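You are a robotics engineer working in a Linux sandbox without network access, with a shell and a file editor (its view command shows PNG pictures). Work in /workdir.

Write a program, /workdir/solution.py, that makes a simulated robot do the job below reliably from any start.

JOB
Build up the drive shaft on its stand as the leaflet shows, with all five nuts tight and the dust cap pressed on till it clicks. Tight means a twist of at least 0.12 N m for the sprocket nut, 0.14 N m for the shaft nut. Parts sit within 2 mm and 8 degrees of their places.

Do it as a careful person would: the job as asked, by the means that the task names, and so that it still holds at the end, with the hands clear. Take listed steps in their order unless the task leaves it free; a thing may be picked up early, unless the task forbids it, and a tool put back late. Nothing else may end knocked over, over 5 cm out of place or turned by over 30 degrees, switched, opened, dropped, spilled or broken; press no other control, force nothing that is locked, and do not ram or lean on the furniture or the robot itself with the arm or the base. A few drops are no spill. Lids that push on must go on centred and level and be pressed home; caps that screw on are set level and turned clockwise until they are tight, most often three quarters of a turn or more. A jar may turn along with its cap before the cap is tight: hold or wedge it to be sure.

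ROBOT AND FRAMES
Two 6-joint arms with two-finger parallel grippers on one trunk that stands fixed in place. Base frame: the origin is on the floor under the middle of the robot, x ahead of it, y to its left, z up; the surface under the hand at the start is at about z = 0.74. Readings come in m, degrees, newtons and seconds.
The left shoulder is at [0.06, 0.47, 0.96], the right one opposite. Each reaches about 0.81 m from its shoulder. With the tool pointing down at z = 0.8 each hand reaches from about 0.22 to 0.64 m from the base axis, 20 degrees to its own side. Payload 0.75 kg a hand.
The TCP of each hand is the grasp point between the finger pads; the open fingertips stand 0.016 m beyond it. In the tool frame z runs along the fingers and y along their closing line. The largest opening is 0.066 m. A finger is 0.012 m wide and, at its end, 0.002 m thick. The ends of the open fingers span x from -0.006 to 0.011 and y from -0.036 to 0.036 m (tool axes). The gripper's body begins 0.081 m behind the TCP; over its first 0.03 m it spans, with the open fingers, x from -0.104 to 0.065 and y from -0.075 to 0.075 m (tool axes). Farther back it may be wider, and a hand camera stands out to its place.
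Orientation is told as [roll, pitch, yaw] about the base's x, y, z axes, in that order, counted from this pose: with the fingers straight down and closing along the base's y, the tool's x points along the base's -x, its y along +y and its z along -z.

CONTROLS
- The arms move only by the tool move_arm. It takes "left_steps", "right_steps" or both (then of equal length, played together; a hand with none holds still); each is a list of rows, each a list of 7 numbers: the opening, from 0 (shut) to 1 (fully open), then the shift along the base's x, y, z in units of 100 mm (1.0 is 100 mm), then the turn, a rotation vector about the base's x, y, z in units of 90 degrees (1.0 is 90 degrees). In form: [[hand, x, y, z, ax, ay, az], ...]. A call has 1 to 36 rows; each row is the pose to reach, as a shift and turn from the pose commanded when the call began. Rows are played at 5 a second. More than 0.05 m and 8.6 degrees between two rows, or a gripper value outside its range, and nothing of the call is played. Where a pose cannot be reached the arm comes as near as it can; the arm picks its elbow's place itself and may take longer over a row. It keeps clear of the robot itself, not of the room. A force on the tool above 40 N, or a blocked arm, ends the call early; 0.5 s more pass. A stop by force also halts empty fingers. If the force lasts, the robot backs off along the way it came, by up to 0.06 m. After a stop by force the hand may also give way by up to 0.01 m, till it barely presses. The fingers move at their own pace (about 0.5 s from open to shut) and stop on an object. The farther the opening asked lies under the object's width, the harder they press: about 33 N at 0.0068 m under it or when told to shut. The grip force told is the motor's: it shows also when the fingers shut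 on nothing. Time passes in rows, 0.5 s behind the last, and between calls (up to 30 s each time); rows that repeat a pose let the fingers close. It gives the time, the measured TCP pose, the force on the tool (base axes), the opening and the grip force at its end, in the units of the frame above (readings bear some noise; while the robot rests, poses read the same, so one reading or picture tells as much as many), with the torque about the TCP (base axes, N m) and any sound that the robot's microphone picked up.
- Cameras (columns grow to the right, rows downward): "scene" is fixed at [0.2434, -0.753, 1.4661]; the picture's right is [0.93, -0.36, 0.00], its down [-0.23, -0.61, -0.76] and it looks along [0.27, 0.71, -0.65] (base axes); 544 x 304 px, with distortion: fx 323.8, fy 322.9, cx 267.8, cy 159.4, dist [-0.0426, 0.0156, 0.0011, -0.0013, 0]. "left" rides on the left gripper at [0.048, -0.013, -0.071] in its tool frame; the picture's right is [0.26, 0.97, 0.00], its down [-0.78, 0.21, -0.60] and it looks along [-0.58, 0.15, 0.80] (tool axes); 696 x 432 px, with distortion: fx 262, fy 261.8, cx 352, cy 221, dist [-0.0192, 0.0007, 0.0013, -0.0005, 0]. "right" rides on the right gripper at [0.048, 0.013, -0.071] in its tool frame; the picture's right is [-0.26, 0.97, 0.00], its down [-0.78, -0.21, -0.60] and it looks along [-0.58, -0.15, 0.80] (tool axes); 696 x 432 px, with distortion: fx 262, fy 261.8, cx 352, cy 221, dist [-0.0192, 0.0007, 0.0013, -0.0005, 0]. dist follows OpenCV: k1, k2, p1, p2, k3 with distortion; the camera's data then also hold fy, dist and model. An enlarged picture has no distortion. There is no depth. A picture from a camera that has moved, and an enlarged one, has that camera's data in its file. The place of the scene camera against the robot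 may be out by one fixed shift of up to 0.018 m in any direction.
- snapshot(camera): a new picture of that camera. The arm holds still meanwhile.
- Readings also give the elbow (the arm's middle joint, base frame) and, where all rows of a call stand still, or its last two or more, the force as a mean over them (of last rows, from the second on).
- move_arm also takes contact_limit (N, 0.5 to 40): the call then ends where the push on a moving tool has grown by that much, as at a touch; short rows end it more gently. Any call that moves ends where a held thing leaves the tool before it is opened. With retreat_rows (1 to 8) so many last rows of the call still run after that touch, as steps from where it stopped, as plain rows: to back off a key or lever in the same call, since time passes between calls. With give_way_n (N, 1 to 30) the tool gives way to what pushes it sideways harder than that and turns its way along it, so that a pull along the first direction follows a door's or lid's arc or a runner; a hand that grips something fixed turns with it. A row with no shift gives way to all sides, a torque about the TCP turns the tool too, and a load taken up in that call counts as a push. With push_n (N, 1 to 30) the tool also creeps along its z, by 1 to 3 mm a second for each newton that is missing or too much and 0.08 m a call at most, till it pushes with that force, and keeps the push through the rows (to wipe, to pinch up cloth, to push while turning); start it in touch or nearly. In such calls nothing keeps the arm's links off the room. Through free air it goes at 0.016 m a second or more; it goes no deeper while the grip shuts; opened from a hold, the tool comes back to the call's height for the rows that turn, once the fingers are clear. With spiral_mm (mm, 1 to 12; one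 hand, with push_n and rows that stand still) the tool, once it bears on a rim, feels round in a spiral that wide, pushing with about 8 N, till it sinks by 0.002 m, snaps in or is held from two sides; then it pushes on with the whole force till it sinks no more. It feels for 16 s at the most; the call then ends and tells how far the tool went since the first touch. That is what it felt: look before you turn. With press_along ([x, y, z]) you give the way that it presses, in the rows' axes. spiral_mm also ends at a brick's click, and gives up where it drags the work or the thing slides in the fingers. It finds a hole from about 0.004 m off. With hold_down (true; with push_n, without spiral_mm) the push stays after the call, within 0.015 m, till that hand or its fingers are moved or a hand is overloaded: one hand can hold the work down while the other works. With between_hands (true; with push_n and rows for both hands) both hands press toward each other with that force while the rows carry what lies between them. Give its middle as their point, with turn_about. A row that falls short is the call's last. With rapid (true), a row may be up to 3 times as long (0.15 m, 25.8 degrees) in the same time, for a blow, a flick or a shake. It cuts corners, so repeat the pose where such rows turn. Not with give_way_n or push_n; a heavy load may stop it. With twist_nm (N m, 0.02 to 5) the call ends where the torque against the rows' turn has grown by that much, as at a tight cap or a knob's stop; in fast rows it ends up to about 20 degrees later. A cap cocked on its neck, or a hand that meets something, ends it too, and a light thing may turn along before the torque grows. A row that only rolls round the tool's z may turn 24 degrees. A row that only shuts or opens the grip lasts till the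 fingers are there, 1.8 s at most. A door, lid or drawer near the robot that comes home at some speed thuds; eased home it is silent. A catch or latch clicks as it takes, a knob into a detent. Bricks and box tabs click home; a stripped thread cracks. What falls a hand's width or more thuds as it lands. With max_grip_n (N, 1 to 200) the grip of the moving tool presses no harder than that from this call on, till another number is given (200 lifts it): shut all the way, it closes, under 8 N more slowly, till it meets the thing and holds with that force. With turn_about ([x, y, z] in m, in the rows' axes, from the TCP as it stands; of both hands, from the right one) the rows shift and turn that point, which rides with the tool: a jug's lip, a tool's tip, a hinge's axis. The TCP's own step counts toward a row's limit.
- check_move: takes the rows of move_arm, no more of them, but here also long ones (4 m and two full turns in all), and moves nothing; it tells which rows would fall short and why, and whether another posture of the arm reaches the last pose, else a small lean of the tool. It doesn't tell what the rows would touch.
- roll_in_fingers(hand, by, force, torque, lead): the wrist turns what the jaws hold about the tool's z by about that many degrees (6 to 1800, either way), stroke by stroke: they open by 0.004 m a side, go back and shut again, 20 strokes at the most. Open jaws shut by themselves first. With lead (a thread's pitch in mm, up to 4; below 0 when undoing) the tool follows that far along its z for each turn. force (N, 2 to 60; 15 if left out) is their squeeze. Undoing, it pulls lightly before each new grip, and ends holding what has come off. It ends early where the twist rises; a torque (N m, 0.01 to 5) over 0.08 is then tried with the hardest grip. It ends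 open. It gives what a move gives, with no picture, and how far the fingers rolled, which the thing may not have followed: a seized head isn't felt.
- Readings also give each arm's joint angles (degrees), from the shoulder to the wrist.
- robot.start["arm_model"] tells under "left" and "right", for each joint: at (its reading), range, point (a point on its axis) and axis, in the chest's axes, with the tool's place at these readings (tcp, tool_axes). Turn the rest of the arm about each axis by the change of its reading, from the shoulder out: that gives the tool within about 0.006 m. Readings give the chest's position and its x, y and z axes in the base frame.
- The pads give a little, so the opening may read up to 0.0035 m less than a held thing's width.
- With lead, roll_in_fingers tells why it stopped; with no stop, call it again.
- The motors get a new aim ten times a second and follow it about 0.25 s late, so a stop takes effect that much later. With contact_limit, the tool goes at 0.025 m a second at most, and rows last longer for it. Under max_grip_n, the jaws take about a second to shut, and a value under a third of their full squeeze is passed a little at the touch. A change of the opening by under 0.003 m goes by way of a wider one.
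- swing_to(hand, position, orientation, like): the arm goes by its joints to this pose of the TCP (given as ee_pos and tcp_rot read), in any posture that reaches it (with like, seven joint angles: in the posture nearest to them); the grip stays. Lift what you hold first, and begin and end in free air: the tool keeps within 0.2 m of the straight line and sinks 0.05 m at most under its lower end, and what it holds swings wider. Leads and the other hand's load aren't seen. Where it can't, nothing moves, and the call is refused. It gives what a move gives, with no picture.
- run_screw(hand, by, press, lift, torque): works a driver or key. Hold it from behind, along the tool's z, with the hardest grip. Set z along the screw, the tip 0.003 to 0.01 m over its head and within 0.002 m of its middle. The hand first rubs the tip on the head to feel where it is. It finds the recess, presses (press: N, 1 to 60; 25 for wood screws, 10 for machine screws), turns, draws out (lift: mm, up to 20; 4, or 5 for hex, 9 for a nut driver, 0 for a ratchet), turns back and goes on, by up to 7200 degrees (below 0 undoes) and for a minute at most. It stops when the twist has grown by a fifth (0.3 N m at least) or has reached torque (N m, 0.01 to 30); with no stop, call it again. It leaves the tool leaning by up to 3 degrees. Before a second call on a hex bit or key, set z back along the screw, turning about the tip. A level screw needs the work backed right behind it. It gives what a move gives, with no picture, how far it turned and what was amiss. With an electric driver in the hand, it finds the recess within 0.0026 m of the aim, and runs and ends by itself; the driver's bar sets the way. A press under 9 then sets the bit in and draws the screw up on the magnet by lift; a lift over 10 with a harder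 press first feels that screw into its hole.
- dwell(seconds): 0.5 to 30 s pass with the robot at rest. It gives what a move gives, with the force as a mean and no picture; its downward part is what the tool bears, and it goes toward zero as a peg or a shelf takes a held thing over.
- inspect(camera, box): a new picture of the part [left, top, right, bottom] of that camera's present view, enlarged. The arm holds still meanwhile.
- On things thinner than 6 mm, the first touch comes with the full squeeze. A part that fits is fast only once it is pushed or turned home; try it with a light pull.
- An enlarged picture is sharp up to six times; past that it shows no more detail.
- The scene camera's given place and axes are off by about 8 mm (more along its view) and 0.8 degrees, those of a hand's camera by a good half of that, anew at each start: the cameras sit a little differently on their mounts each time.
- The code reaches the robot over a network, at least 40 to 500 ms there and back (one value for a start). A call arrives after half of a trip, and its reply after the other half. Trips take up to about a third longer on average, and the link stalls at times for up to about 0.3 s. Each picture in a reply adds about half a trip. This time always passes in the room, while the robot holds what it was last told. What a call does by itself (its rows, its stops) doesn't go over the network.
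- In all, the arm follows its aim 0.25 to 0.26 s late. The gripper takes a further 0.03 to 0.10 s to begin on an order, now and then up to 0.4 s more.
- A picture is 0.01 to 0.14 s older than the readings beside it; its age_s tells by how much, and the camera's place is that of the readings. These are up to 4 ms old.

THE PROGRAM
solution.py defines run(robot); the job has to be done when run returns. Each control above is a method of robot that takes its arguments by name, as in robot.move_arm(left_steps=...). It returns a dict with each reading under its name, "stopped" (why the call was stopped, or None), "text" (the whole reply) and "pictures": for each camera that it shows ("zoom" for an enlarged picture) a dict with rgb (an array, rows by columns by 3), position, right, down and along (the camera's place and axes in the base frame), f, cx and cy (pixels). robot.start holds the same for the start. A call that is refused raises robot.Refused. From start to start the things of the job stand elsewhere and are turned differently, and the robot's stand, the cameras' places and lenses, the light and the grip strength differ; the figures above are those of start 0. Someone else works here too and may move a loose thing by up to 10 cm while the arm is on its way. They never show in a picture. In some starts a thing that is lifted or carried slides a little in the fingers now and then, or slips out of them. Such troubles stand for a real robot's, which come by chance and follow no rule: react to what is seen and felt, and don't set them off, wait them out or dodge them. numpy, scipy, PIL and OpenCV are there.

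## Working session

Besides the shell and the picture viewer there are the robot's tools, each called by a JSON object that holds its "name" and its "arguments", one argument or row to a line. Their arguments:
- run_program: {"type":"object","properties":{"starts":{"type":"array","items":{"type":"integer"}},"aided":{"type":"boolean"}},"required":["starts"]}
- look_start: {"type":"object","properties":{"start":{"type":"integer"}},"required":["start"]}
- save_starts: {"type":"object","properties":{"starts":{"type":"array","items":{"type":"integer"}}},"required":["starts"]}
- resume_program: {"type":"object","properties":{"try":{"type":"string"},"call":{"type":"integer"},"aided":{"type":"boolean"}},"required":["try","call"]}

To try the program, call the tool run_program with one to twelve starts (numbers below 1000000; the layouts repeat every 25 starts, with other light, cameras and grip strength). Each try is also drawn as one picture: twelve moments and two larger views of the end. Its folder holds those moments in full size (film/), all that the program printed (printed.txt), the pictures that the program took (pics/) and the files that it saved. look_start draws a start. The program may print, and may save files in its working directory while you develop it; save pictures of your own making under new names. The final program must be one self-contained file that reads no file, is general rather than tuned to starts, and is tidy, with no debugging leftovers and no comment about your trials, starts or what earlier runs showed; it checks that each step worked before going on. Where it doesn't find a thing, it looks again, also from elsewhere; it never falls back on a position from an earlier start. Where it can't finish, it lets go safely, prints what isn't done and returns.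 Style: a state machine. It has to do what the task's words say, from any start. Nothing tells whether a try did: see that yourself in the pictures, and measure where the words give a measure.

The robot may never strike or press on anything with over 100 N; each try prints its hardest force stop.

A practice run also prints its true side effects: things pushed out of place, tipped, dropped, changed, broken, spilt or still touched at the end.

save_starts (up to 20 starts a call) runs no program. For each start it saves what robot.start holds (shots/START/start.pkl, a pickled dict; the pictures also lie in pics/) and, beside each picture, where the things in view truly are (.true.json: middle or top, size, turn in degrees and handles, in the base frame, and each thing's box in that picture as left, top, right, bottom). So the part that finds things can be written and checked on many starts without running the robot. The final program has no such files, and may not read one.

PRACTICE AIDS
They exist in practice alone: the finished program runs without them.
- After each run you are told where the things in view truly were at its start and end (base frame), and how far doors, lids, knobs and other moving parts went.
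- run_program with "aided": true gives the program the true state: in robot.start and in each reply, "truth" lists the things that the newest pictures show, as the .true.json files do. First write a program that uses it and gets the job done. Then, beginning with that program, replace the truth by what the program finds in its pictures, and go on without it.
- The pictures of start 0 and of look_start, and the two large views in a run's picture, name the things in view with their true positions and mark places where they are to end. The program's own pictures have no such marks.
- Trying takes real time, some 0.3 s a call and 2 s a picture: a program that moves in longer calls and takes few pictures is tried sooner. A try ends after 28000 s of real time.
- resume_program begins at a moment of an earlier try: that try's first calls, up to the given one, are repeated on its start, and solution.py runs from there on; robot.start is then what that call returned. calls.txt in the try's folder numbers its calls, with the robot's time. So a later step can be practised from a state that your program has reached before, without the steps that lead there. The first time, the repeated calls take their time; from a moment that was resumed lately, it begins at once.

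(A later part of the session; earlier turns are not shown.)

```bash
cd /workdir; cat src/a_geom.py src/b_model.py src/c_parts.py
```

```text
import copy
import functools
import itertools
import math

import cv2
import numpy as np
from scipy import ndimage
from scipy.optimize import least_squares
from scipy.sparse.csgraph import dijkstra
from scipy.spatial import ConvexHull
from scipy.spatial.transform import Rotation

MM = 0.001
DEG = math.pi / 180
UP = np.array([0.0, 0.0, 1.0])


# ----------------------------------------------------------------------------
# Geometry: poses are 4 x 4 matrices, lengths in metres, angles in radians
# ----------------------------------------------------------------------------

def pose(R=None, p=(0, 0, 0)):
    T = np.eye(4)
    if R is not None:
        T[:3, :3] = R
    T[:3, 3] = p
    return T


def inv(T):
    return pose(T[:3, :3].T, -T[:3, :3].T @ T[:3, 3])


def carry(T, points):
    return np.asarray(points) @ T[:3, :3].T + T[:3, 3]


def turn(vector):
    return cv2.Rodrigues(np.array(vector, float))[0]


def turn_vector(R):
    return Rotation.from_matrix(R).as_rotvec()


def turn_z(angle):
    return turn([0, 0, angle])


def unit(v):
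    return v / np.maximum(np.linalg.norm(v, axis=-1, keepdims=True), 1e-12)


def norm(v):
    return float(np.linalg.norm(v))


def wrap(angle, period=2 * math.pi):
    return (angle + period / 2) % period - period / 2


def angle_between(a, b):
    return math.atan2(norm(np.cross(a, b)), float(np.dot(a, b)))


def swing(a, b):
    """The least rotation that takes direction a to direction b."""
    axis = np.cross(a, b)
    if norm(axis) < 1e-9:
        axis = np.cross(a, [0.6, 0.8, 0.0])
    return turn(unit(axis) * angle_between(a, b))


def heading(v):
    return math.atan2(v[1], v[0])


def along(azimuth):
    return np.array([math.cos(azimuth), math.sin(azimuth), 0.0])


def nudged(T, step):
    """T shifted by step[:3] and turned about its own origin by step[3:] (outer axes)."""
    return pose(turn(step[3:]) @ T[:3, :3], T[:3, 3] + step[:3])


def shifted(T, shift):
    return pose(T[:3, :3], T[:3, 3] + shift)


def difference(T, origin):
    """The step that nudges origin into T."""
    return np.r_[T[:3, 3] - origin[:3, 3], turn_vector(T[:3, :3] @ origin[:3, :3].T)]


def turned_about(T, point, vector):
    R = turn(vector)
    return pose(R @ T[:3, :3], point + R @ (T[:3, 3] - point))


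def skew(v):
    return np.array([[0, -v[2], v[1]], [v[2], 0, -v[0]], [-v[1], v[0], 0]])


# ----------------------------------------------------------------------------
# Shape models: the edges a camera can see and the solids that hide them
# ----------------------------------------------------------------------------

class Convex:
    """Half-spaces n.x <= d (rows n, d), cut by an upright cylinder (x, y, radius) if one is given."""

    def __init__(self, planes=(), drum=None):
        self.planes = np.array(planes, float).reshape(-1, 4)
        self.drum = drum

    def span(self, start, ray, margin):
        """Where each line start + s * ray enters and leaves the body grown by margin."""
        enter, leave = np.full(len(start), -1e9), np.full(len(start), 1e9)
        if len(self.planes):
            room = self.planes[:, 3] + margin - start @ self.planes[:, :3].T
            rate = ray @ self.planes[:, :3].T
            rate[np.abs(rate) < 1e-12] = 1e-12
            enter = np.where(rate < 0, room / rate, -1e9).max(1)
            leave = np.where(rate > 0, room / rate, 1e9).min(1)
        if self.drum is not None:
            offset = start[:, :2] - self.drum[:2]
            a = (ray[:, :2] ** 2).sum(1) + 1e-14
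            b = (offset * ray[:, :2]).sum(1)
            square = b * b - a * ((offset ** 2).sum(1) - (self.drum[2] + margin) ** 2)
            root = np.sqrt(np.maximum(square, 0))
            enter = np.where(square > 0, np.maximum(enter, (-b - root) / a), 1e9)
            leave = np.minimum(leave, (-b + root) / a)
        return enter, leave


class Outline:
    """A convex cross-section in mm: a circle, a polygon given by its flats, or a circle with flats."""

    def __init__(self, radius=None, flats=(), at=(0, 0)):
        self.radius, self.flats, self.at = radius, list(flats), np.array(at, float)

    def grown(self, by):
        radius = None if self.radius is None else self.radius + by
        return Outline(radius, [(a, d + by) for a, d in self.flats], self.at)

    def corners(self):
        if self.radius is not None:
            spread = [(a, math.acos(d / self.radius)) for a, d in self.flats]
            return np.array([self.radius * along(a + s * w)[:2] for a, w in spread for s in (-1, 1)]
                            ).reshape(-1, 2) + self.at
        pairs = zip(self.flats, self.flats[1:] + self.flats[:1])
        return np.array([np.linalg.solve([along(a)[:2], along(b)[:2]], [d, e])
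                         for (a, d), (b, e) in pairs]) + self.at

    def arc_at(self, angles):
        """Which of these directions lead to the round part of the outline."""
        keep = np.ones(np.shape(angles), bool)
        for a, d in self.flats:
            keep &= self.radius * np.cos(angles - a) < d
        return keep

    def bounds(self):
        """Radius and half widths along x and y of what lies about the outline's own middle."""
        if self.radius is not None:
            return [self.radius] * 3
        corners = self.corners() - self.at
        return [np.linalg.norm(corners, axis=1).max(), *np.abs(corners).max(0)]

    def convex(self, low=None, high=None):
        planes = [[*along(a), (d + along(a)[:2] @ self.at) * MM] for a, d in self.flats]
        if low is not None:
            planes += [[0, 0, -1, -low * MM], [0, 0, 1, high * MM]]
        return Convex(planes, None if self.radius is None else np.r_[self.at, self.radius] * MM)


def hexagon(across_flats):
    return Outline(flats=[(k * math.pi / 3, across_flats / 2) for k in range(6)])


def two_flats(diameter, across_flats):
    return Outline(diameter / 2, [(0, across_flats / 2), (math.pi, across_flats / 2)])


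def rectangle(x, y):
    return Outline(flats=[(k * math.pi / 2, (x, y)[k % 2] / 2) for k in range(4)])


class Shape:
    """Built in mm about an upright z axis; kept in metres."""

    def __init__(self, spacing=1.8):
        self.spacing = spacing
        self.points, self.tangents = np.zeros((0, 3)), np.zeros((0, 3))
        self.walls, self.solids, self.hulls = [], [], []

    def add(self, points, tangents):
        self.points = np.vstack([self.points, np.asarray(points) * MM])
        self.tangents = np.vstack([self.tangents, unit(np.asarray(tangents, float))])
        self.middle = (self.points.min(0) + self.points.max(0)) / 2
        self.extent = np.linalg.norm(self.points - self.middle, axis=1).max() + self.spacing * MM

    def line(self, a, b, count=None):
        a, b = np.array(a, float), np.array(b, float)
        count = count or int(np.clip(norm(b - a) / self.spacing, 2, 24))
        self.add(a + np.outer((np.arange(count) + 0.5) / count, b - a), np.tile(b - a, (count, 1)))

    def rim(self, outline, z):
        corners = [[*c, z] for c in outline.corners()]
        if outline.radius is None:
            sides = zip(corners, corners[1:] + corners[:1])
        else:
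            sides = zip(corners[::2], corners[1::2])
            count = int(np.clip(2 * math.pi * outline.radius / self.spacing, 10, 60))
            a = (np.arange(count) + 0.5) * 2 * math.pi / count
            a = a[outline.arc_at(a)]
            ring = outline.at + outline.radius * np.c_[np.cos(a), np.sin(a)]
            self.add(np.c_[ring, np.full(len(a), z)], np.c_[-np.sin(a), np.cos(a), 0 * a])
        for a, b in sides:
            self.line(a, b)

    def wall(self, outline, low, high):
        for corner in outline.corners():
            self.line([*corner, low], [*corner, high])
        if outline.radius is not None:
            count = int(np.clip((high - low) / self.spacing, 2, 24))
            self.walls.append((outline, low + (high - low) * (np.arange(count) + 0.5) / count))

    def solid(self, outline, low, high, bore=None):
        self.solids.append((outline.convex(low, high), bore and bore.convex()))
        self.hulls.append((pose(None, np.r_[outline.at, (low + high) / 2] * MM),
                           np.r_[outline.bounds(), (high - low) / 2] * MM))

    def block(self, outline, low, high, bore=None, bevel=0.0, under=0.0):
        """An upright prism with its top and bottom outer edges bevelled; the bore's rims are not added."""
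        self.wall(outline, low + under, high - bevel)
        self.solid(outline, low + under, high - bevel, bore)
        self.rim(outline, high - bevel)
        self.rim(outline, low + under)
        if bevel:
            self.rim(outline.grown(-bevel), high)
            self.solid(outline.grown(-bevel), high - bevel, high, bore)
        if under:
            self.rim(outline.grown(-under), low)
            self.solid(outline.grown(-under), low, low + under, bore)

    def mouth(self, bore, z, sink=0.0):
        """The rims where a bore opens at height z; sink is its countersink, below zero at a bottom face."""
        self.rim(bore.grown(abs(sink)), z)
        if sink:
            self.rim(bore, z - sink)

    def edges(self, eye):
        """Edge points and their directions, with the round walls' silhouettes as seen from eye."""
        points, tangents = [self.points], [self.tangents]
        for outline, heights in self.walls:
            offset = eye[:2] / MM - outline.at
            spread = math.acos(min(outline.radius / max(norm(offset), 1e-6), 1))
            for a in heading(offset) + np.array([-spread, spread]):
                if spread > 0 and outline.arc_at(a):
                    side = outline.at + outline.radius * along(a)[:2]
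                    points.append(np.c_[np.tile(side, (len(heights), 1)), heights] * MM)
                    tangents.append(np.tile(UP, (len(heights), 1)))
        return np.vstack(points), np.vstack(tangents)

    def hides(self, points, eye, margin=-0.08 * MM):
        hidden = np.zeros(len(points), bool)
        ray = eye - points
        for body, bore in self.solids:
            enter, leave = body.span(points, ray, margin)
            enter, leave = np.maximum(enter, 0), np.minimum(leave, 1)
            hit = leave > enter
            if bore is not None and hit.any():
                first, last = bore.span(points, ray, -margin)
                hit &= (first > enter) | (last < leave)
            hidden |= hit
        return hidden


# ----------------------------------------------------------------------------
# The parts of the drive shaft (mm; each stands on z = 0, its axis along z)
# ----------------------------------------------------------------------------

def ring_shape(radius, height, bore, bevel, sink, spacing=1.8):
    shape, hole = Shape(spacing), Outline(bore)
    shape.block(Outline(radius), 0, height, hole, bevel, bevel)
    shape.mouth(hole, height, sink)
    shape.mouth(hole, 0, -sink)
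    return shape


def bearing_shape():
    shape = ring_shape(20, 12, 8.8, 0.5, 0.6, 2.5)
    for radius, z in itertools.product((11.5, 17.1), (0, 12)):
        shape.rim(Outline(radius), z)
    shape.rim(Outline(16.4), 11.6)
    return shape


def clamp_shape():
    shape, hole = Shape(2.2), Outline(8.8)
    shape.block(Outline(21.72), 0, 2.9, hole)
    shape.block(Outline(12.62), 2.9, 11.8, hole)
    shape.mouth(hole, 11.8, 0.85)
    shape.mouth(hole, 0)
    return shape


def around(radius, count, first=0.0):
    return [radius * along(first + 2 * math.pi * k / count)[:2] for k in range(count)]


def hub_shape(radius, pin_circle, pin_radius, pin_top, pin_bevel):
    shape, hole = Shape(2.2), two_flats(17.4, 14.5)
    shape.block(Outline(radius), 0, 7, hole, 0.5, 0.5)
    shape.block(Outline(14), 7, 22, hole, 1.0)
    shape.mouth(hole, 22)
    shape.mouth(hole, 0)
    for at in around(pin_circle, 4):
        shape.block(Outline(pin_radius, at=at), 7, pin_top, None, pin_bevel)
    return shape


def wheel_shape(holes, bevel):
    shape, hole = Shape(2.8), Outline(14.3)
    shape.block(Outline(23), 3, 15, hole, bevel)
    shape.mouth(hole, 15, bevel)
    shape.mouth(hole, 0)
    for radius, at in holes:
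        shape.rim(Outline(radius, at=at), 3)
    return shape


def disc_shape():
    vents = around(47.1, 12) + around(54.2, 12, 15 * DEG)
    shape = wheel_shape([(3.45, at) for at in around(31, 4)] + [(2.15, at) for at in vents], 0.55)
    shape.block(Outline(60), 0, 3, Outline(14.3))
    return shape


def sprocket_shape():
    shape = wheel_shape([(4.45, at) for at in around(38, 4) + around(41, 4, 45 * DEG)], 0.0)
    shape.solid(Outline(54), 0, 3, Outline(14.3))
    pitch = 2 * math.pi / 56
    for gap, side in itertools.product(np.arange(56) * pitch, (-1, 1)):
        shape.line(54.1 * along(gap + side * 0.11 * pitch) + 3 * UP,
                   57.8 * along(gap + side * 0.44 * pitch) + 3 * UP, 1)
    return shape


def nut_shape(across_flats, height, bore, collar=0.0):
    shape, hole = Shape(1.5), Outline(bore)
    shape.block(hexagon(across_flats), collar, height, hole)
    if collar:
        shape.block(Outline(8.8), 0, collar, hole)
    shape.mouth(hole, height)
    shape.mouth(hole, 0)
    return shape


def cap_shape():
    shape = Shape(1.5)
    shape.block(Outline(14), 0, 18.0)
    shape.wall(Outline(13.6), 18.0, 20.7)
    shape.rim(Outline(13.6), 20.7)
    shape.solid(Outline(13.6), 18.0, 20.7)
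    shape.solid(Outline(9.4), 20.7, 22.0)
    shape.mouth(Outline(12), 0)
    return shape


def plate_shape():
    shape = Shape(3.0)
    shape.block(rectangle(119.8, 149.6), 3.6, 14.9)
    shape.block(Outline(21.7), 14.9, 22.5)
    shape.block(Outline(11.6), 22.5, 26.7)
    return shape


def shaft_shape():
    shape, bar, thread = Shape(1.5), two_flats(16.7, 13.7), Outline(5.2)
    shape.wall(bar, 28, 124)
    shape.wall(bar, 124, 151.4)
    shape.solid(bar, 26.7, 151.7)
    shape.rim(bar, 151.7)
    shape.rim(bar.grown(-1.7), 154)
    shape.solid(bar.grown(-1.7), 151.7, 154)
    shape.wall(thread, 155, 174.4)
    shape.solid(thread, 154, 175.1)
    shape.rim(Outline(4.7), 175.1)
    return shape


def stick_shape():
    shape = Shape()
    shape.block(rectangle(40, 6), 0, 8)
    return shape


def finger_shape(side):
    """A wedge that ends at z = 0, its gripping edge on y = 0."""
    shape, mirror = Shape(), np.array([1, side, 1])
    tip = np.array([[5, -0.12, 0], [-5, -0.12, 0], [5, 1.54, 0], [-5, 1.54, 0]]) * mirror
    back = np.array([[12.5, 3.93, -40], [-19.6, 3.93, -40], [12.7, 19.2, -40], [-19.6, 19.2, -40]]) * mirror
    shape.line(tip[0], tip[1], 8)
    shape.line(tip[0], tip[2], 2)
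    for k in range(3):
        shape.line(tip[k], back[k], 20)
    for x in (2.9, -9.6):
        shape.line(np.array([-1.3, 1.67, -17.7]) * mirror, np.array([x, 3.93, -40]) * mirror, 8)
    faces = ConvexHull(np.vstack([tip, tip + 1.9 * (back - tip)]) * MM).equations
    shape.solids.append((Convex(np.unique(faces.round(7), axis=0) * [1, 1, 1, -1]), None))
    shape.extent *= 2.5
    return shape
```

```bash
cd /workdir; cat src/d_fit.py src/e_kin.py
```

```text
# ----------------------------------------------------------------------------
# Pictures, and fitting shapes to the edges in them
# ----------------------------------------------------------------------------

class Frame:
    """A pose to be fitted, with what is known of it beforehand (shift and turn, outer axes)."""

    def __init__(self, T, shift=0.0, tilt=0.0, spin=None, height=None):
        self.T = T.copy()
        self.loosen(shift, tilt, spin, height)

    def loosen(self, shift=0.0, tilt=0.0, spin=None, height=None):
        self.prior = self.T.copy()
        spread = np.array([shift, shift, shift if height is None else height,
                           tilt, tilt, tilt if spin is None else spin])
        self.free = bool(spread.any())
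        self.weight = np.diag(1 / np.maximum(spread, 1e-6) ** 2)
        self.covariance = np.diag(spread ** 2)


class Body:
    """A shape that rides on a frame. One that is not matched only hides others, by its margin."""

    def __init__(self, shape, frame, offset=None, matched=True, margin=-0.08 * MM):
        self.shape, self.frame, self.matched, self.margin = shape, frame, matched, margin
        self.offset = np.eye(4) if offset is None else offset

    @property
    def T(self):
        return self.frame.T @ self.offset


class View:
    """A picture whose camera (axes right, down, along) rides on a frame."""

    def __init__(self, picture, frame, offset=None):
        self.rgb = np.ascontiguousarray(picture["rgb"])
        self.frame = frame
        self.offset = np.eye(4) if offset is None else offset
        self.f = np.array([picture["f"], picture.get("fy", picture["f"])], float)
        self.centre = np.array([picture["cx"], picture["cy"]], float)
        self.dist = np.array(picture.get("dist", np.zeros(5)), float)
        self.size = np.array(self.rgb.shape[1::-1])
        self.tensors, self.fingers = {}, []

    @property
    def T(self):
        return self.frame.T @ self.offset

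    def distortion(self, xy):
        k1, k2, p1, p2, k3 = self.dist
        x, y = xy[..., 0], xy[..., 1]
        r2 = np.minimum(x * x + y * y, 4)
        bend = r2 * (k1 + r2 * (k2 + r2 * k3))
        return np.stack([x * bend + 2 * p1 * x * y + p2 * (r2 + 2 * x * x),
                         y * bend + 2 * p2 * x * y + p1 * (r2 + 2 * y * y)], -1)

    def project(self, points):
        local = carry(inv(self.T), points)
        xy = local[..., :2] / np.maximum(local[..., 2:], 1e-3)
        if self.dist.any():
            xy = xy + self.distortion(xy)
        return xy * self.f + self.centre

    def rays(self, pixels):
        seen = xy = (np.asarray(pixels, float) - self.centre) / self.f
        for _ in range(4):
            xy = seen - self.distortion(xy)
        return unit(np.concatenate([xy, np.ones_like(xy[..., :1])], -1)) @ self.T[:3, :3].T

    def on_level(self, pixels, height):
        rays, eye = self.rays(pixels), self.T[:3, 3]
        return eye + rays * (height - eye[2]) / np.minimum(rays[..., 2:], -1e-3)

    def inside(self, pixels, border=3):
        return ((pixels > border) & (pixels < self.size - 1 - border)).all(-1)

    def scale_at(self, point):
        """Pixels to the metre at this point."""
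        return self.f[0] / max(carry(inv(self.T), point)[2], 0.02)

    def sample(self, image, pixels):
        grid = np.asarray(pixels, np.float32).reshape(len(pixels), -1, 2)
        return cv2.remap(image, grid, None, cv2.INTER_LINEAR, borderMode=cv2.BORDER_REPLICATE)

    def tensor(self, blur):
        """Products of the colour gradients (xx, xy, yy), in units of the picture's grain."""
        if blur not in self.tensors:
            image = cv2.GaussianBlur(np.log(self.rgb.astype(np.float32) + 30), (0, 0), blur)
            gx, gy = (cv2.Scharr(image, cv2.CV_32F, *order, scale=blur / 32) for order in ((1, 0), (0, 1)))
            tensor = np.dstack([(gx * gx).sum(2), (gx * gy).sum(2), (gy * gy).sum(2)])
            grain = np.percentile((tensor[..., 0] + tensor[..., 2])[::4, ::4], 40)
            self.tensors[blur] = tensor / (4 * grain + 0.008 ** 2)
        return self.tensors[blur]

    def edge_strength(self, pixels, normals, blur):
        """How strong an edge runs across each normal; pixels is (points, samples, 2)."""
        xx, xy, yy = np.moveaxis(self.sample(self.tensor(blur), pixels), -1, 0)
        nx, ny = normals[:, :1], normals[:, 1:]
        across = nx * nx * xx + 2 * nx * ny * xy + ny * ny * yy
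        return np.sqrt(np.maximum(across - 4 * (xx + yy - across), 0))


def in_sight(points, eye, bodies):
    """Which points no body hides from the eye."""
    keep = np.ones(len(points), bool)
    rays = unit(points - eye)
    for body in bodies:
        T = body.T
        offset = carry(T, body.shape.middle) - eye
        near = keep & (np.linalg.norm(np.cross(rays, offset), axis=1) < body.shape.extent + 2 * MM)
        if near.any():
            back = inv(T)
            keep[near] = ~body.shape.hides(carry(back, points[near]), carry(back, eye), body.margin)
    return keep


def visible_edges(view, body, bodies):
    """A body's edge points that the view can see: points, pixels, picture normals, gradients."""
    camera, T = view.T, body.T
    eye = camera[:3, 3]
    bodies = [*bodies, *view.fingers]
    points, tangents = body.shape.edges(carry(inv(T), eye))
    points, tangents = carry(T, points), tangents @ T[:3, :3].T
    keep = view.inside(view.project(points)) & ((points - eye) @ camera[:3, 2] > 0.02)
    keep &= np.abs((unit(points - eye) * tangents).sum(1)) < 0.98
    keep[keep] = in_sight(points[keep], eye, bodies)
    points, tangents = points[keep], tangents[keep]
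    pixels = view.project(points)
    run = unit(view.project(points + 1e-4 * tangents) - pixels)
    normals = np.c_[-run[:, 1], run[:, 0]]
    local = carry(inv(camera), points)
    scaled = normals * view.f
    gradient = np.c_[scaled, -(scaled * local[:, :2]).sum(1) / local[:, 2]] / local[:, 2:]
    return points, pixels, normals, gradient @ camera[:3, :3].T


def edges_across(view, pixels, normals, reach, count=5):
    """The strongest edges within reach pixels along each normal: their offsets and strengths (0 to 1)."""
    blur = 0.8 if reach < 9 else 1.3 if reach < 25 else 2.2
    stride = 0.5 if reach < 9 else 1.0
    steps = np.arange(-math.ceil(reach) - 1, math.ceil(reach) + 1.1, stride)
    grid = pixels[:, None] + normals[:, None] * steps[None, :, None]
    profile = view.edge_strength(grid, normals, blur) * view.inside(grid, 1)
    before, here, after = profile[:, :-2], profile[:, 1:-1], profile[:, 2:]
    peaks = np.where((here > before) & (here >= after), here, 0)
    places = steps[1:-1] + stride * 0.5 * (before - after) / np.minimum(before - 2 * here + after, -1e-6)
    best = np.argsort(-peaks, 1)[:, :count]
    strength = np.take_along_axis(peaks, best, 1)
    return np.take_along_axis(places, best, 1), strength ** 2 / (strength ** 2 + 3 * strength + 2)


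def pose_jacobian(points, gradient, frame):
    return np.c_[gradient, np.cross(points - frame.T[:3, 3], gradient)]


def fit(views, bodies, reaches, ties=()):
    """Moves the free frames till the bodies' edges lie on the pictures' edges.

    One round is made for each reach (how far to search, in metres at the body). A tie
    (frame, other, relative pose, spreads) holds two frames softly together.
    """
    frames = list({id(x.frame): x.frame for x in [*views, *bodies] if x.frame.free}.values())
    slot = {id(frame): slice(6 * k, 6 * k + 6) for k, frame in enumerate(frames)}
    size = 6 * len(frames)
    for reach in reaches:
        rows = []
        for view, body in itertools.product(views, bodies):
            if not body.matched or not (body.frame.free or view.frame.free) or body.frame is view.frame:
                continue
            points, pixels, normals, gradient = visible_edges(view, body, bodies)
            if len(points) == 0:
                continue
            scale = view.scale_at(points.mean(0))
            span = float(np.clip(reach * scale, 2.5, 70))
            J = np.zeros((len(points), size))
            for frame, sign in ((body.frame, 1), (view.frame, -1)):
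                if frame.free:
                    J[:, slot[id(frame)]] += sign * pose_jacobian(points, gradient, frame)
            floor = max(0.6, 0.07 * MM * scale)
            rows.append((J, *edges_across(view, pixels, normals, span),
                         np.tile([span, floor], (len(points), 1))))
        if not rows:
            return
        J, places, strength, widths = (np.vstack(column) for column in zip(*rows))
        prior, pull = prior_terms(frames, slot, ties)
        step = np.zeros(size)
        for share in np.geomspace(0.45, 0.16, 7):
            width = np.maximum(widths[:, :1] * share, widths[:, 1:])
            match = strength * np.exp(-0.5 * ((places - (J @ step)[:, None]) / width) ** 2)
            match /= (match.sum(1, keepdims=True) + 0.12) * (2.0 * width) ** 2
            information = prior + J.T @ (J * match.sum(1, keepdims=True))
            step = np.linalg.solve(information, pull + J.T @ (match * places).sum(1))
        covariance = np.linalg.inv(information)
        for frame in frames:
            where = slot[id(frame)]
            frame.T, frame.covariance = nudged(frame.T, step[where]), covariance[where, where]


def prior_terms(frames, slot, ties):
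    size = 6 * len(frames)
    prior, pull = np.zeros((size, size)), np.zeros(size)
    for frame in frames:
        where = slot[id(frame)]
        prior[where, where] = frame.weight
        pull[where] = frame.weight @ difference(frame.prior, frame.T)
    for frame, other, relative, spread in ties:
        wanted = other.T @ relative
        axes = np.kron(np.eye(2), other.T[:3, :3].T)
        J = np.zeros((6, size))
        if frame.free:
            J[:, slot[id(frame)]] = np.eye(6)
        if other.free:
            J[:, slot[id(other)]] = -np.eye(6)
            J[:3, slot[id(other)]][:, 3:] = skew(wanted[:3, 3] - other.T[:3, 3])
        J = axes @ J / np.asarray(spread)[:, None]
        prior += J.T @ J
        pull += J.T @ (axes @ difference(wanted, frame.T) / spread)
    return prior, pull


def agreement(views, body, bodies, tolerance=0.2 * MM):
    """How well a body's visible edges are borne out (0 to 1), and how many points say so."""
    marks = [np.zeros(0)]
    for view in views:
        points, pixels, normals, _ = visible_edges(view, body, bodies)
        if len(points):
            width = max(0.9, tolerance * view.scale_at(points.mean(0)))
            places, strength = edges_across(view, pixels, normals, min(3 * width, 8.9))
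            marks.append((strength * np.exp(-0.5 * (places / width) ** 2)).max(1))
    marks = np.concatenate(marks)
    return float(marks.sum() / (len(marks) + 5)), len(marks)


# ----------------------------------------------------------------------------
# Arm kinematics. A hand's frame lies between its fingertips, with the tool's axes
# ----------------------------------------------------------------------------

SIDES = {"left": 1, "right": -1}
UPPER_ARM, FOREARM, WRIST, ELBOW_SET = 0.3059, 0.3, 0.1997, 11.25 * DEG
LOWEST = np.array([-175, -104, 13, -175, -105, -175]) * DEG
HIGHEST = np.array([175, 70, 178, 175, 126, 175]) * DEG
EASY_LOWEST = np.array([-160, -90, 24, -160, 14, -170]) * DEG
EASY_HIGHEST = np.array([160, 68.5, 150, 160, 118, 170]) * DEG
TCP_TO_HAND = pose(None, [0.0034, 0, 0.018])
TOOL_DOWN = np.diag([-1.0, 1.0, -1.0])


def shoulder(hand):
    return np.array([0.06, 0.47 * SIDES[hand], 0.96])


def turn_y(angle):
    return turn([0, angle, 0])


def chain(hand, q):
    """The hand's pose at these joint angles, and a point on each joint's axis with its direction."""
    waist = turn_z(q[0])
    forearm = waist @ turn_y(q[1] + q[2])
    rolled = forearm @ turn_z(q[3])
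    R = rolled @ turn_y(q[4]) @ turn_z(q[5])
    base = shoulder(hand)
    elbow = base + UPPER_ARM * (waist @ turn_y(q[1] + ELBOW_SET))[:, 2]
    wrist = elbow + FOREARM * forearm[:, 2]
    points = np.array([base, base, elbow, wrist, wrist, wrist])
    axes = np.array([UP, waist[:, 1], waist[:, 1], forearm[:, 2], rolled[:, 1], R[:, 2]])
    return pose(R, wrist + WRIST * R[:, 2]) @ TCP_TO_HAND, points, axes


def jacobian(hand, q):
    T, points, axes = chain(hand, q)
    return np.vstack([np.cross(axes, T[:3, 3] - points).T, axes.T])


def solve_joints(hand, T):
    """Joint angles that put the hand at T with the wrist bent forward; None where there are none."""
    T = T @ inv(TCP_TO_HAND)
    wrist = T[:3, 3] - WRIST * T[:3, 2] - shoulder(hand)
    bend = (wrist @ wrist - UPPER_ARM ** 2 - FOREARM ** 2) / (2 * UPPER_ARM * FOREARM)
    if abs(bend) >= 1:
        return None
    bend = math.acos(bend)
    lean = math.atan2(norm(wrist[:2]), wrist[2])
    lean -= math.atan2(FOREARM * math.sin(bend), UPPER_ARM + FOREARM * math.cos(bend))
    R = (turn_z(heading(wrist)) @ turn_y(lean + bend)).T @ T[:3, :3]
    q = np.array([heading(wrist), lean - ELBOW_SET, bend + ELBOW_SET,
                  heading(R[:2, 2]), math.acos(min(R[2, 2], 1)), heading(R[2, :2] * [-1, 1])])
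    return q if (q > LOWEST).all() and (q < HIGHEST).all() else None


def read_joints(reply, hand):
    side = -SIDES[hand]
    return np.delete(reply[hand + "_joint angles"], 2) * DEG * [side, 1, 1, side, 1, side]


def read_hand(reply, hand):
    R = Rotation.from_euler("xyz", reply[hand + "_tcp_rot"], degrees=True).as_matrix()
    return pose(R @ TOOL_DOWN, reply[hand + "_ee_pos"]) @ TCP_TO_HAND


def read_camera(picture):
    u, _, v = np.linalg.svd(np.array([picture["right"], picture["down"], picture["along"]], float).T)
    return pose(u @ v, picture["position"])


def nominal_mount(hand):
    """The pose of the hand's camera in the hand's frame, as the robot tells it."""
    side = SIDES[hand]
    right, ahead = np.array([0.256 * side, 0.9667, 0]), np.array([-0.577, 0.1527 * side, 0.8024])
    return inv(TCP_TO_HAND) @ read_camera({"position": [0.048, -0.0129 * side, -0.0704],
                                           "right": right, "down": np.cross(ahead, right), "along": ahead})


class ArmModel:
    """Where a hand truly is at given readings: errors of the joints' zeros, the base and the tool."""

    SPREAD = np.r_[np.array([1.5, 1.0, 1.0, 3.5, 1.7, 4.0]) * DEG,
                   [2 * MM] * 3, [0.2 * DEG] * 3, [1.5 * MM] * 3, [0.35 * DEG] * 3]

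    def __init__(self, hand, errors=np.zeros(18)):
        self.hand, self.errors, self.zeros = hand, errors, errors[:6]
        self.base = shifted(turned_about(np.eye(4), shoulder(hand), errors[9:12]), errors[6:9])
        self.tool = nudged(np.eye(4), errors[12:])

    def hand_at(self, q):
        return self.base @ chain(self.hand, q + self.zeros)[0] @ self.tool

    def joints_for(self, T):
        q = solve_joints(self.hand, inv(self.base) @ T @ inv(self.tool))
        return None if q is None else q - self.zeros

    def easy_joints(self, T):
        """Joint angles for T that keep away from the stretched elbow, the straight wrist and the stops.

        The elbow also has to stay over the robot's deck, for a wall may stand right beside it.
        """
        q = self.joints_for(T)
        if q is None or (q < EASY_LOWEST).any() or (q > EASY_HIGHEST).any():
            return None
        elbow = UPPER_ARM * math.sin(q[1] + ELBOW_SET) * along(q[0])
        return q if elbow[0] > -0.075 and elbow[1] * SIDES[self.hand] < 0.035 else None
```

```bash
cd /workdir; cat src/f_arm.py src/g_stand.py src/h_space.py
```

```text
# ----------------------------------------------------------------------------
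# Driving an arm. Each joint sticks within a band, so its aim has to lead it
# ----------------------------------------------------------------------------

STICKING = np.array([0.2, 0.8, 0.33, 0.12, 0.12, 0.08]) * DEG
STIFFNESS = np.array([43, 265, 227, 78, 37, 10.4])
FULL_OPENING = 66 * MM
FINGERS = {side: finger_shape(side) for side in (-1, 1)}


class Trouble(Exception):
    """A step did not work; the state machine decides what comes next."""


class Stopped(Trouble):
    """The robot ended a move early."""


class Arm:
    def __init__(self, robot, hand):
        self.robot, self.hand, self.model = robot, hand, ArmModel(hand)
        self.mount = self.told_mount = nominal_mount(hand)
        self.first_picture = robot.start["pictures"][hand]
        self.sounds, self.strength = [], 33.0
        self.note(robot.start)
        self.aim = self.q.copy()
        self.lead = np.array([-STICKING, STICKING])
        self.way = np.zeros(6)
        self.opening = 1.0
        self.held, self.hold = None, None

    def note(self, reply):
        self.reply, self.q = reply, read_joints(reply, self.hand)
        self.refine(read_hand(reply, self.hand))
        self.gap = reply[self.hand + "_finger_gap"]
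        self.squeeze = reply[self.hand + "_grasp_force"]
        self.force = np.array(reply.get(self.hand + "_mean force", reply[self.hand + "_ft_force"]))
        self.torque = np.array(reply[self.hand + "_wrist_torque"])
        self.sounds += [str(reply["heard"])] if reply.get("heard") else []

    def refine(self, told):
        """The joint angles are told coarsely; a told pose of the hand gives them more finely."""
        J = jacobian(self.hand, self.q) * np.array([1, 1, 1, 0.3, 0.3, 0.3])[:, None]
        miss = difference(told, chain(self.hand, self.q)[0]) * [1, 1, 1, 0.3, 0.3, 0.3]
        self.q = self.q + np.linalg.solve(J.T @ J + 1e-5 * np.eye(6), J.T @ miss)

    @property
    def T(self):
        return self.model.hand_at(self.q)

    def joints_for(self, T):
        q = self.model.joints_for(T)
        if q is None:
            raise Trouble(f"the {self.hand} arm cannot reach {T[:3, 3].round(3)}")
        return q

    def leading(self, way):
        return self.lead.mean(0) + way * (self.lead[1] - self.lead[0]) / 2

    def send(self, aims, openings=None, rapid=False):
        """Plays joint aims as rows."""
        openings = [self.opening] * len(aims) if openings is None else openings
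        steps, last = [], self.aim
        for aim, opening in zip(aims, openings):
            size = difference(self.tool_pose(aim), self.tool_pose(last)) / (3 if rapid else 1)
            count = math.ceil(max(norm(size[:3]) / 0.046, norm(size[3:]) / (8.2 * DEG), 1))
            steps += [(last + (aim - last) * (k + 1) / count, opening) for k in range(count)]
            last = aim
        for first in range(0, len(steps), 36):
            origin, part = self.tool_pose(self.aim), steps[first:first + 36]
            rows = [[float(opening), *(difference(self.tool_pose(aim), origin) * ([10] * 3 + [2 / math.pi] * 3))]
                    for aim, opening in part]
            self.note(self.robot.move_arm(**{self.hand + "_steps": rows, **({"rapid": True} if rapid else {})}))
            self.aim, self.opening = part[-1]
            if self.reply["stopped"]:
                self.way = np.zeros(6)
                self.aim = self.q + self.leading(self.way)
                raise Stopped(f"the {self.hand} arm was stopped: {self.reply['stopped']}")

    def tool_pose(self, q):
        return chain(self.hand, q)[0] @ inv(TCP_TO_HAND)

    def follow(self, path, learn=True):
        """Moves through these joint angles, one a row, and learns from where the joints come to rest."""
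        path, start, before = np.array(path), self.q, self.way.copy()
        aims = []
        for k, q in enumerate(path):
            ahead = path[min(k + 2, len(path) - 1)] - (path[k - 1] if k else start)
            self.way = np.where(np.abs(ahead) > 0.025 * DEG, np.sign(ahead), self.way)
            if k == 0 and (self.way != before)[:3].any() and np.abs(path[-1] - start).max() < 15 * DEG:
                aims.append(start + self.leading(0.8 * self.way))
            aims.append(q + self.leading(self.way))
        asked = path[-1] - start
        self.way = np.where(np.abs(asked) > 0.025 * DEG, self.way, 0.5 * self.way)
        aims[-1] = path[-1] + self.leading(self.way)
        self.send(aims)
        if learn:
            self.learn(asked, path[-1] - self.q, before)

    def cycle(self, rows):
        """Plays rows of joint angles and finger gaps; where a row repeats the angles only the fingers move."""
        aims, last = [], self.q
        for q, _ in rows:
            if aims and np.array_equal(q, last):
                aims.append(aims[-1])
                continue
            self.way = np.where(np.abs(q - last) > 0.025 * DEG, np.sign(q - last), self.way)
            aims.append(q + self.leading(self.way))
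            last = q
        self.send(aims, [gap / FULL_OPENING for _, gap in rows], rapid=True)

    def learn(self, asked, missing, before):
        size = np.abs(asked).max()
        for j in np.flatnonzero(np.abs(self.way) == 1):
            change = float(np.clip(missing[j], -2.5 * DEG, 2.5 * DEG))
            if size < 2 * DEG and abs(change) < 0.3 * DEG:
                change *= 0.55
            self.lead[:, j] += change
            if size < 3 * DEG and self.way[j] != before[j] and j < 3:
                width = np.clip(self.lead[1, j] - self.lead[0, j] + 0.6 * change * self.way[j],
                                1.2 * STICKING[j], 3 * STICKING[j])
                side = int(self.way[j] > 0)
                self.lead[1 - side, j] = self.lead[side, j] - width * self.way[j]

    def straight(self, T, pace):
        """The joint angles along a straight way to T, gentle at both ends; pace is the longest step."""
        start, step = self.T, difference(T, self.T)
        shares = eased(max(norm(step[:3]) / pace, norm(step[3:]) / (6.5 * DEG)))
        return [self.joints_for(nudged(start, share * step)) for share in shares]

    def sweep(self, corners):
        """The joint angles along turns of all joints from corner to corner."""
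        path, start = [], self.q
        for q in corners:
            size = difference(chain(self.hand, q)[0], chain(self.hand, start)[0])
            rows = max(norm(size[:3]) / 0.04, norm(size[3:]) / (8 * DEG), np.abs(q - start).max() / (12 * DEG))
            path += [start + share * (q - start) for share in eased(rows)]
            start = q
        return path

    def move(self, T, pace=0.012, learn=True):
        self.follow(self.straight(T, pace), learn)

    def above(self, T):
        return self.T[2, 3] - T[2, 3]

    def settle(self, T, within):
        """Corrects till the hand rests near T, mostly by the joints that stick least.

        within gives the leeway in mm: across the fingers, along their closing line and in height.
        """
        level = turn_z(math.pi / 2 - heading(T[:, 1]))
        weight = np.kron(np.eye(2), level) / np.r_[np.array(within) * MM, [0.6 * DEG] * 3][:, None]
        for _ in range(6):
            miss = weight @ difference(T, self.T)
            if np.abs(miss).max() < 1:
                return
            J = weight @ jacobian(self.hand, self.q + self.model.zeros)
            options = []
            for held in ([], [1], [2], [1, 2]):
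                free = [j for j in range(6) if j not in held]
                step = np.zeros(6)
                step[free] = np.linalg.solve(J[:, free].T @ J[:, free] + np.eye(len(free)) / (2 * DEG) ** 2,
                                             J[:, free].T @ miss)
                turning_back = sum(step[j] * self.way[j] < 0 for j in (1, 2))
                options.append((norm(miss - J @ step) ** 2 + 0.1 * len(free) + 0.25 * turning_back, step))
            self.follow([self.q + min(options, key=lambda option: option[0])[1]])

    def push(self, force, T):
        """Aims past T so that the soft joints bear down on what the hand touches with this force."""
        q = self.joints_for(T)
        strain = jacobian(self.hand, q + self.model.zeros)[2] * -force / STIFFNESS
        self.way = np.where(np.abs(strain) > 0.3 * DEG, np.sign(strain), self.way)
        aim = q + strain + self.leading(self.way)
        self.send([self.aim + share * (aim - self.aim) for share in (0.3, 0.7, 1, 1, 1)])

    def set_gap(self, gap):
        self.send([self.aim] * 2, [float(np.clip(gap / FULL_OPENING, 0, 1))] * 2)

    def fingers(self, frame, matched=False, gap=None):
        return [Body(shape, frame, pose(None, [0, side * (gap or self.gap) / 2, 0]), matched,
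                     -0.2 * MM if matched else 0.5 * MM) for side, shape in FINGERS.items()]

    def window(self, T, centre, radius):
        """The camera's view with the hand at T, and the box in it that holds this sphere."""
        wide = View(self.first_picture, Frame(T), self.mount)
        middle = wide.project(centre)
        oblique = 1 + 0.6 * norm((middle - wide.centre) / wide.f) ** 2
        half = np.clip(radius * wide.scale_at(centre) * oblique / (wide.size[1] / 2), 1 / 6, 1) * wide.size / 2
        middle = np.clip(middle, half, wide.size - half)
        return wide, np.r_[middle - half, middle + half].round()

    def look(self, centre=None, radius=None):
        """A picture from the hand's camera, enlarged about a sphere if one is given; its frame is the hand's."""
        if centre is None:
            reply = self.robot.snapshot(camera=self.hand)
            picture = dict(reply["pictures"][self.hand])
            picture.update(cx=picture["cx"] - 0.5, cy=picture["cy"] - 0.5)
        else:
            reply = self.robot.inspect(camera=self.hand, box=[int(x) for x in self.window(self.T, centre, radius)[1]])
            picture = reply["pictures"]["zoom"]
        self.sounds += [str(reply["heard"])] if reply.get("heard") else []
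        self.refine(read_camera(picture) @ inv(self.told_mount))
        view = View(picture, Frame(self.T), self.mount)
        view.arm, view.q, view.fingers = self, self.q, self.fingers(view.frame)
        view.picture = picture  # dev
        return view

    def measure_mount(self):
        """Finds how the camera sits on the hand from the look of the fingers."""
        self.set_gap(0.6 * FULL_OPENING)
        view = self.look(self.T[:3, 3], 0.034)
        fingers = self.fingers(Frame(np.eye(4)), matched=True)
        view.offset, view.fingers, results = np.eye(4), [], []
        for shift in itertools.product((-4 * MM, 4 * MM), repeat=3):
            view.frame = Frame(self.told_mount, 5 * MM, 0.35 * DEG)
            view.frame.T = shifted(self.told_mount, shift)
            fit([view], fingers, np.array([6, 4, 2, 1, 0.5]) * MM)
            results.append((np.mean([agreement([view], body, fingers)[0] for body in fingers]), view.frame.T))
        score, mount = max(results, key=lambda result: result[0])
        self.set_gap(FULL_OPENING)
        if score > 0.45:
            self.mount = mount
        return score > 0.45


def eased(rows):
    """Shares of a way, one a row, for so many full steps and a gentle start and end."""
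    count = max(1, math.ceil(rows + min(rows, 2.0) * 0.75))
    speeds = np.minimum(np.minimum(np.arange(count), np.arange(count)[::-1]) + 1.0, 2.5)
    return np.cumsum(speeds) / speeds.sum()


def hand_pose(place, azimuth, lean=0.0):
    """The fingers point down, leaned out toward azimuth, and close across that direction."""
    return pose(turn_z(azimuth) @ turn_y(-lean) @ TOOL_DOWN, place)


def viewing_pose(arm, target, azimuth, dip, distance, roll=0.0, raised=0.0):
    """A pose of the hand whose camera sees target from this direction, raised above the picture's middle."""
    R = hand_pose(target, azimuth, 55 * DEG - dip + raised)[:3, :3] @ turn_z(roll)
    eye = target - distance * (along(azimuth) * math.cos(dip) - UP * math.sin(dip))
    return pose(R, eye - R @ arm.mount[:3, 3])


# ----------------------------------------------------------------------------
# The stand, which also serves as the gauge on which both arms are calibrated
# ----------------------------------------------------------------------------

TABLE_TOP, MAT_TOP = 0.740, 0.751
PLATE, SHAFT = plate_shape(), shaft_shape()


def plan_view(view, low, high, height, cell):
    """The picture laid flat on a level: its colours, which cells it shows, and the cells' places."""
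    x, y = np.meshgrid(np.arange(low[0], high[0], cell), np.arange(low[1], high[1], cell), indexing="ij")
    places = np.dstack([x, y, np.full(x.shape, height)])
    pixels = view.project(places)
    ahead = (places - view.T[:3, 3]) @ view.T[:3, 2] > 0.05
    return view.sample(view.rgb, pixels).astype(np.float32), view.inside(pixels) & ahead, places


def spot_plate(view):
    """Where the picture shows a blue patch of the plate's size."""
    cell = 4 * MM
    colours, shown, places = plan_view(view, (0.25, -0.35), (0.8, 0.4), MAT_TOP + 16 * MM, cell)
    red, green, blue = np.moveaxis(colours, -1, 0)
    bluish = (shown & (blue > 1.12 * green) & (blue > 1.45 * red)).astype(np.float32)
    inner = cv2.blur(bluish, (round(0.15 / cell), round(0.12 / cell)))
    outer = cv2.blur(bluish, (round(0.21 / cell), round(0.18 / cell)))
    score = cv2.GaussianBlur(1.5 * inner - outer, (0, 0), 2)
    return places[np.unravel_index(score.argmax(), score.shape)] * [1, 1, 0] + MAT_TOP * UP


class Stand:
    """The stand's pose (its foot on the mat), and the hands' poses as sighted against it."""

    def __init__(self, arms):
        self.arms, self.T, self.sightings = arms, None, []

    def point(self, height):
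        return self.T[:3, 3] + height * UP

    def sight(self, view, doubt, guess=None):
        """Fits the view to the stand; doubt is how far off the stand may appear. Tells whether it was seen."""
        stand, hand = self.T if guess is None else guess, view.frame.T
        centre = stand[:3, 3] + 0.03 * UP
        results = []
        for spin in (0, -1, 1) if doubt > 10 * MM else (0,):
            frame = Frame(pose(stand[:3, :3], centre), doubt, doubt / 0.25)
            frame.T = nudged(frame.T, np.array([0, 0, 0, 0, 0, spin * doubt / 0.25]))
            bodies = plate, shaft = [Body(shape, frame, pose(None, -0.03 * UP)) for shape in (PLATE, SHAFT)]
            shaft.matched = False
            fit([view], bodies, np.geomspace(max(doubt, 4 * MM), 2 * MM, 5))
            shaft.matched = True
            fit([view], bodies, np.array([6, 3, 1.5, 0.8, 0.8]) * MM)
            results.append((min(agreement([view], body, bodies, 0.4 * MM)[0] for body in (plate, shaft)), frame))
        score, frame = max(results, key=lambda result: result[0])
        if score > 0.25:
            seen = frame.T @ pose(None, -0.03 * UP)
            self.T = pose(turn_z(heading(seen[:, 0])), [*seen[:2, 3], MAT_TOP]) if self.T is None else self.T
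            lever = np.eye(6)
            lever[:3, 3:] = -skew(hand[:3, 3] - frame.T[:3, 3])
            covariance = 2 * lever @ frame.covariance @ lever.T + np.diag([0.4 * MM] * 3 + [0.1 * DEG] * 3) ** 2
            self.sightings.append((view.arm, view.q, inv(seen) @ hand, np.linalg.inv(np.linalg.cholesky(covariance))))
            self.calibrate()
        note("sight", view.arm.hand, score)  # dev
        return score > 0.25

    def calibrate(self):
        """Finds the arms' errors and the stand's place that explain all sightings best."""
        arms = list(self.arms.values())

        def unpack(x):
            models = {arm: ArmModel(arm.hand, x[18 * k:18 * k + 18] * ArmModel.SPREAD) for k, arm in enumerate(arms)}
            return models, pose(turn_z(x[-1] * 5 * DEG), [*x[-3:-1] * 0.1, MAT_TOP])

        def misses(x):
            models, stand = unpack(x)
            rows = [weight @ difference(stand @ seen, models[arm].hand_at(q))
                    for arm, q, seen, weight in self.sightings]
            return np.concatenate([row / (1 + row @ row / 25) ** 0.25 for row in rows] + [x[:-3], 0.2 * x[-1:]])

        x = np.r_[np.concatenate([arm.model.errors / ArmModel.SPREAD for arm in arms]),
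                  self.T[:2, 3] / 0.1, heading(self.T[:, 0]) / (5 * DEG)]
        models, self.T = unpack(least_squares(misses, x, max_nfev=8, ftol=1e-3).x)
        for arm in arms:
            arm.model = models[arm]


# ----------------------------------------------------------------------------
# Keeping clear: points on the robot against boxes and drums in the room
# ----------------------------------------------------------------------------

def box(low, high, T=np.eye(4)):
    """An obstacle: its pose, and its radius and half widths."""
    low, high = np.array(low, float), np.array(high, float)
    return T @ pose(None, (low + high) / 2), np.r_[9.0, (high - low) / 2]


def rod(a, b, radius):
    return pose(swing(UP, unit(b - a)), (a + b) / 2), np.array([radius] * 3 + [norm(b - a) / 2 + radius / 2])


def obstacles_of(shape, T):
    return [(T @ place, size) for place, size in shape.hulls]


def skin(low, high, step):
    """Points over the faces of a box."""
    grid = np.array(list(itertools.product(*(np.linspace(a, b, math.ceil((b - a) / step) + 1)
                                             for a, b in zip(low, high)))))
    return grid[((grid == low) | (grid == high)).any(1)]


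def skin_of(shape):
    """Points on a shape's outer rims."""
    points = []
    for place, (radius, _, _, half) in shape.hulls:
        count = max(6, round(radius / (1.5 * MM)))
        points += [place[:3, 3] + [*at, z] for at in around(radius, count) for z in (-half, half)]
    return np.array(points)


RAIL = np.array([[-32, -78, -118], [27, 78, -78]]) * MM
CAMERA = np.array([[25, -32, -108], [66, 32, -82]]) * MM
MOTOR = np.array([[-44, -26, -240], [27, 26, -110]]) * MM
BRACKET = np.array([[-112, -26, -152], [-40, 26, -106]]) * MM


def hand_skin():
    bracket = skin(*BRACKET, 13 * MM)
    bracket = bracket[bracket[:, 2] == BRACKET[1, 2]] - np.outer(
        bracket[bracket[:, 2] == BRACKET[1, 2], 0] - BRACKET[0, 0], [0, 0, 0.33])
    return np.vstack([skin(*RAIL, 20 * MM), skin(*CAMERA, 16 * MM), skin(*MOTOR, 27 * MM),
                      bracket, bracket - [0, 0, 0.02], bracket[bracket[:, 0] < -0.09] - [0, 0, 0.045]])


def finger_skin():
    points = []
    for back in (0, 3, 6, 10, 15, 21, 28, 36, 45, 55, 66, 78):
        wide = min(back, 66)
        across = np.linspace(-5 - 0.365 * wide, 5 + 0.19 * back, 4 if back < 40 else 5)
        points += [[x, y, -back] for x in across for y in (0.1 * back, 1.6 + 0.44 * back)]
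    return np.array(points) * MM


HAND_SKIN, FINGER_SKIN = hand_skin(), finger_skin()


def fingers_skin(gap):
    one = FINGER_SKIN + [0, gap / 2, 0]
    return np.vstack([one, one * [1, -1, 1]])


def forearm_skin(hand, q):
    _, (_, _, elbow, wrist, _, _), _ = chain(hand, q)
    across = swing(UP, unit(wrist - elbow))
    ring = np.array([[*at, 0] for at in around(0.035, 6)]) @ across.T
    return (np.linspace(wrist, elbow, 9)[:, None] + ring).reshape(-1, 3)


def arm_obstacles(arm, q=None):
    q = arm.q if q is None else q
    T, (_, base, elbow, wrist, _, _) = arm.model.hand_at(q), chain(arm.hand, q + arm.model.zeros)[1]
    wide = arm.gap / 2
    return [rod(base, elbow, 0.05), rod(elbow, wrist, 0.04), *(box(*part, T) for part in (RAIL, CAMERA, MOTOR, BRACKET)),
            box([-0.03, -wide - 0.036, -0.08], [0.02, wide + 0.036, -0.035], T),
            box([-0.018, -wide - 0.017, -0.035], [0.012, wide + 0.017, 0], T)]


class Space:
    def __init__(self, obstacles):
        self.back = np.array([inv(T) for T, _ in obstacles])
        self.size = np.array([size for _, size in obstacles])

    def distances(self, points, which=slice(None)):
        back, size = self.back[which], self.size[which, None]
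        local = np.abs(points @ back[:, :3, :3].transpose(0, 2, 1) + back[:, None, :3, 3])
        flat = np.maximum(np.hypot(local[..., 0], local[..., 1]) - size[..., 0],
                          (local[..., :2] - size[..., 1:3]).max(-1))
        tall = local[..., 2] - size[..., 3]
        return np.where((flat > 0) & (tall > 0), np.hypot(flat, tall), np.maximum(flat, tall))

    def clearance(self, points, enough=0.05):
        """The least distance from these points to an obstacle, told up to enough."""
        middle = (points.min(0) + points.max(0)) / 2
        near = self.distances(middle[None])[:, 0] < norm(points.max(0) - middle) + enough
        return min(float(self.distances(points, near).min()), enough) if near.any() else enough

    def room(self, arm, q, gap, load=None, enough=0.05):
        """The clearance of the arm at q: that of the fingers with their load, and that of the rest."""
        T = arm.model.hand_at(q)
        tips = fingers_skin(gap) if load is None else np.vstack([fingers_skin(gap), load])
        rest = min(self.clearance(carry(T, HAND_SKIN), enough),
                   self.clearance(forearm_skin(arm.hand, q + arm.model.zeros), enough))
        return self.clearance(carry(T, tips), enough), rest


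def find_way(space, arm, goal, load=None, margin=0.025):
    """Joint angles to pass through on the way to goal, with the arm clear all along; None if none are found."""
    def room(q):
        return min(space.room(arm, q, arm.gap, load, margin))

    ends = [(arm.model.hand_at(q), room(q)) for q in (arm.q, goal)]

    def clear(a, b):
        size = difference(arm.model.hand_at(b), arm.model.hand_at(a))
        count = math.ceil(max(norm(size[:3]) + 0.2 * norm(size[3:]), 0.4 * np.abs(b - a).max()) / 0.018) + 1
        for share in sorted((np.arange(count) + 1) / count, key=lambda share: abs(share - 0.5)):
            q = a + share * (b - a)
            place = arm.model.hand_at(q)[:3, 3]
            if room(q) < min(margin, *(min(0.7 * had, had - 1e-3) + 0.15 * norm(place - T[:3, 3]) for T, had in ends)):
                return False
        return True

    def exits(T):
        inward = unit((shoulder(arm.hand) - T[:3, 3]) * [1, 1, 0])
        ways = [UP, unit(UP + inward), -T[:3, 2], unit(0.3 * UP - T[:3, 2] * [1, 1, 0])]
        return [arm.model.easy_joints(shifted(T, length * way)) for length in (0.06, 0.13, 0.21) for way in ways]

    lofty = [np.array([q[0], lift * DEG, 105 * DEG, *q[3:]]) for q in (arm.q, goal) for lift in (-15, 10)]
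    stops = [arm.q, goal] + [q for q in exits(ends[0][0]) + exits(ends[1][0]) + lofty if q is not None]
    lengths = np.abs((np.array(stops)[:, None] - stops) * [1.5, 1.5, 1.2, 0.6, 0.6, 0.5]).max(2) + 0.12
    checked = set()
    while True:
        before = dijkstra(lengths, indices=1, return_predecessors=True)[1]
        if before[0] < 0:
            return None
        way = [0]
        while way[-1] != 1:
            way.append(before[way[-1]])
        for a, b in zip(way, way[1:]):
            if (a, b) not in checked and not clear(stops[a], stops[b]):
                lengths[a, b] = lengths[b, a] = np.inf
                break
            checked.add((a, b))
        else:
            return [stops[k] for k in way[1:]]
```

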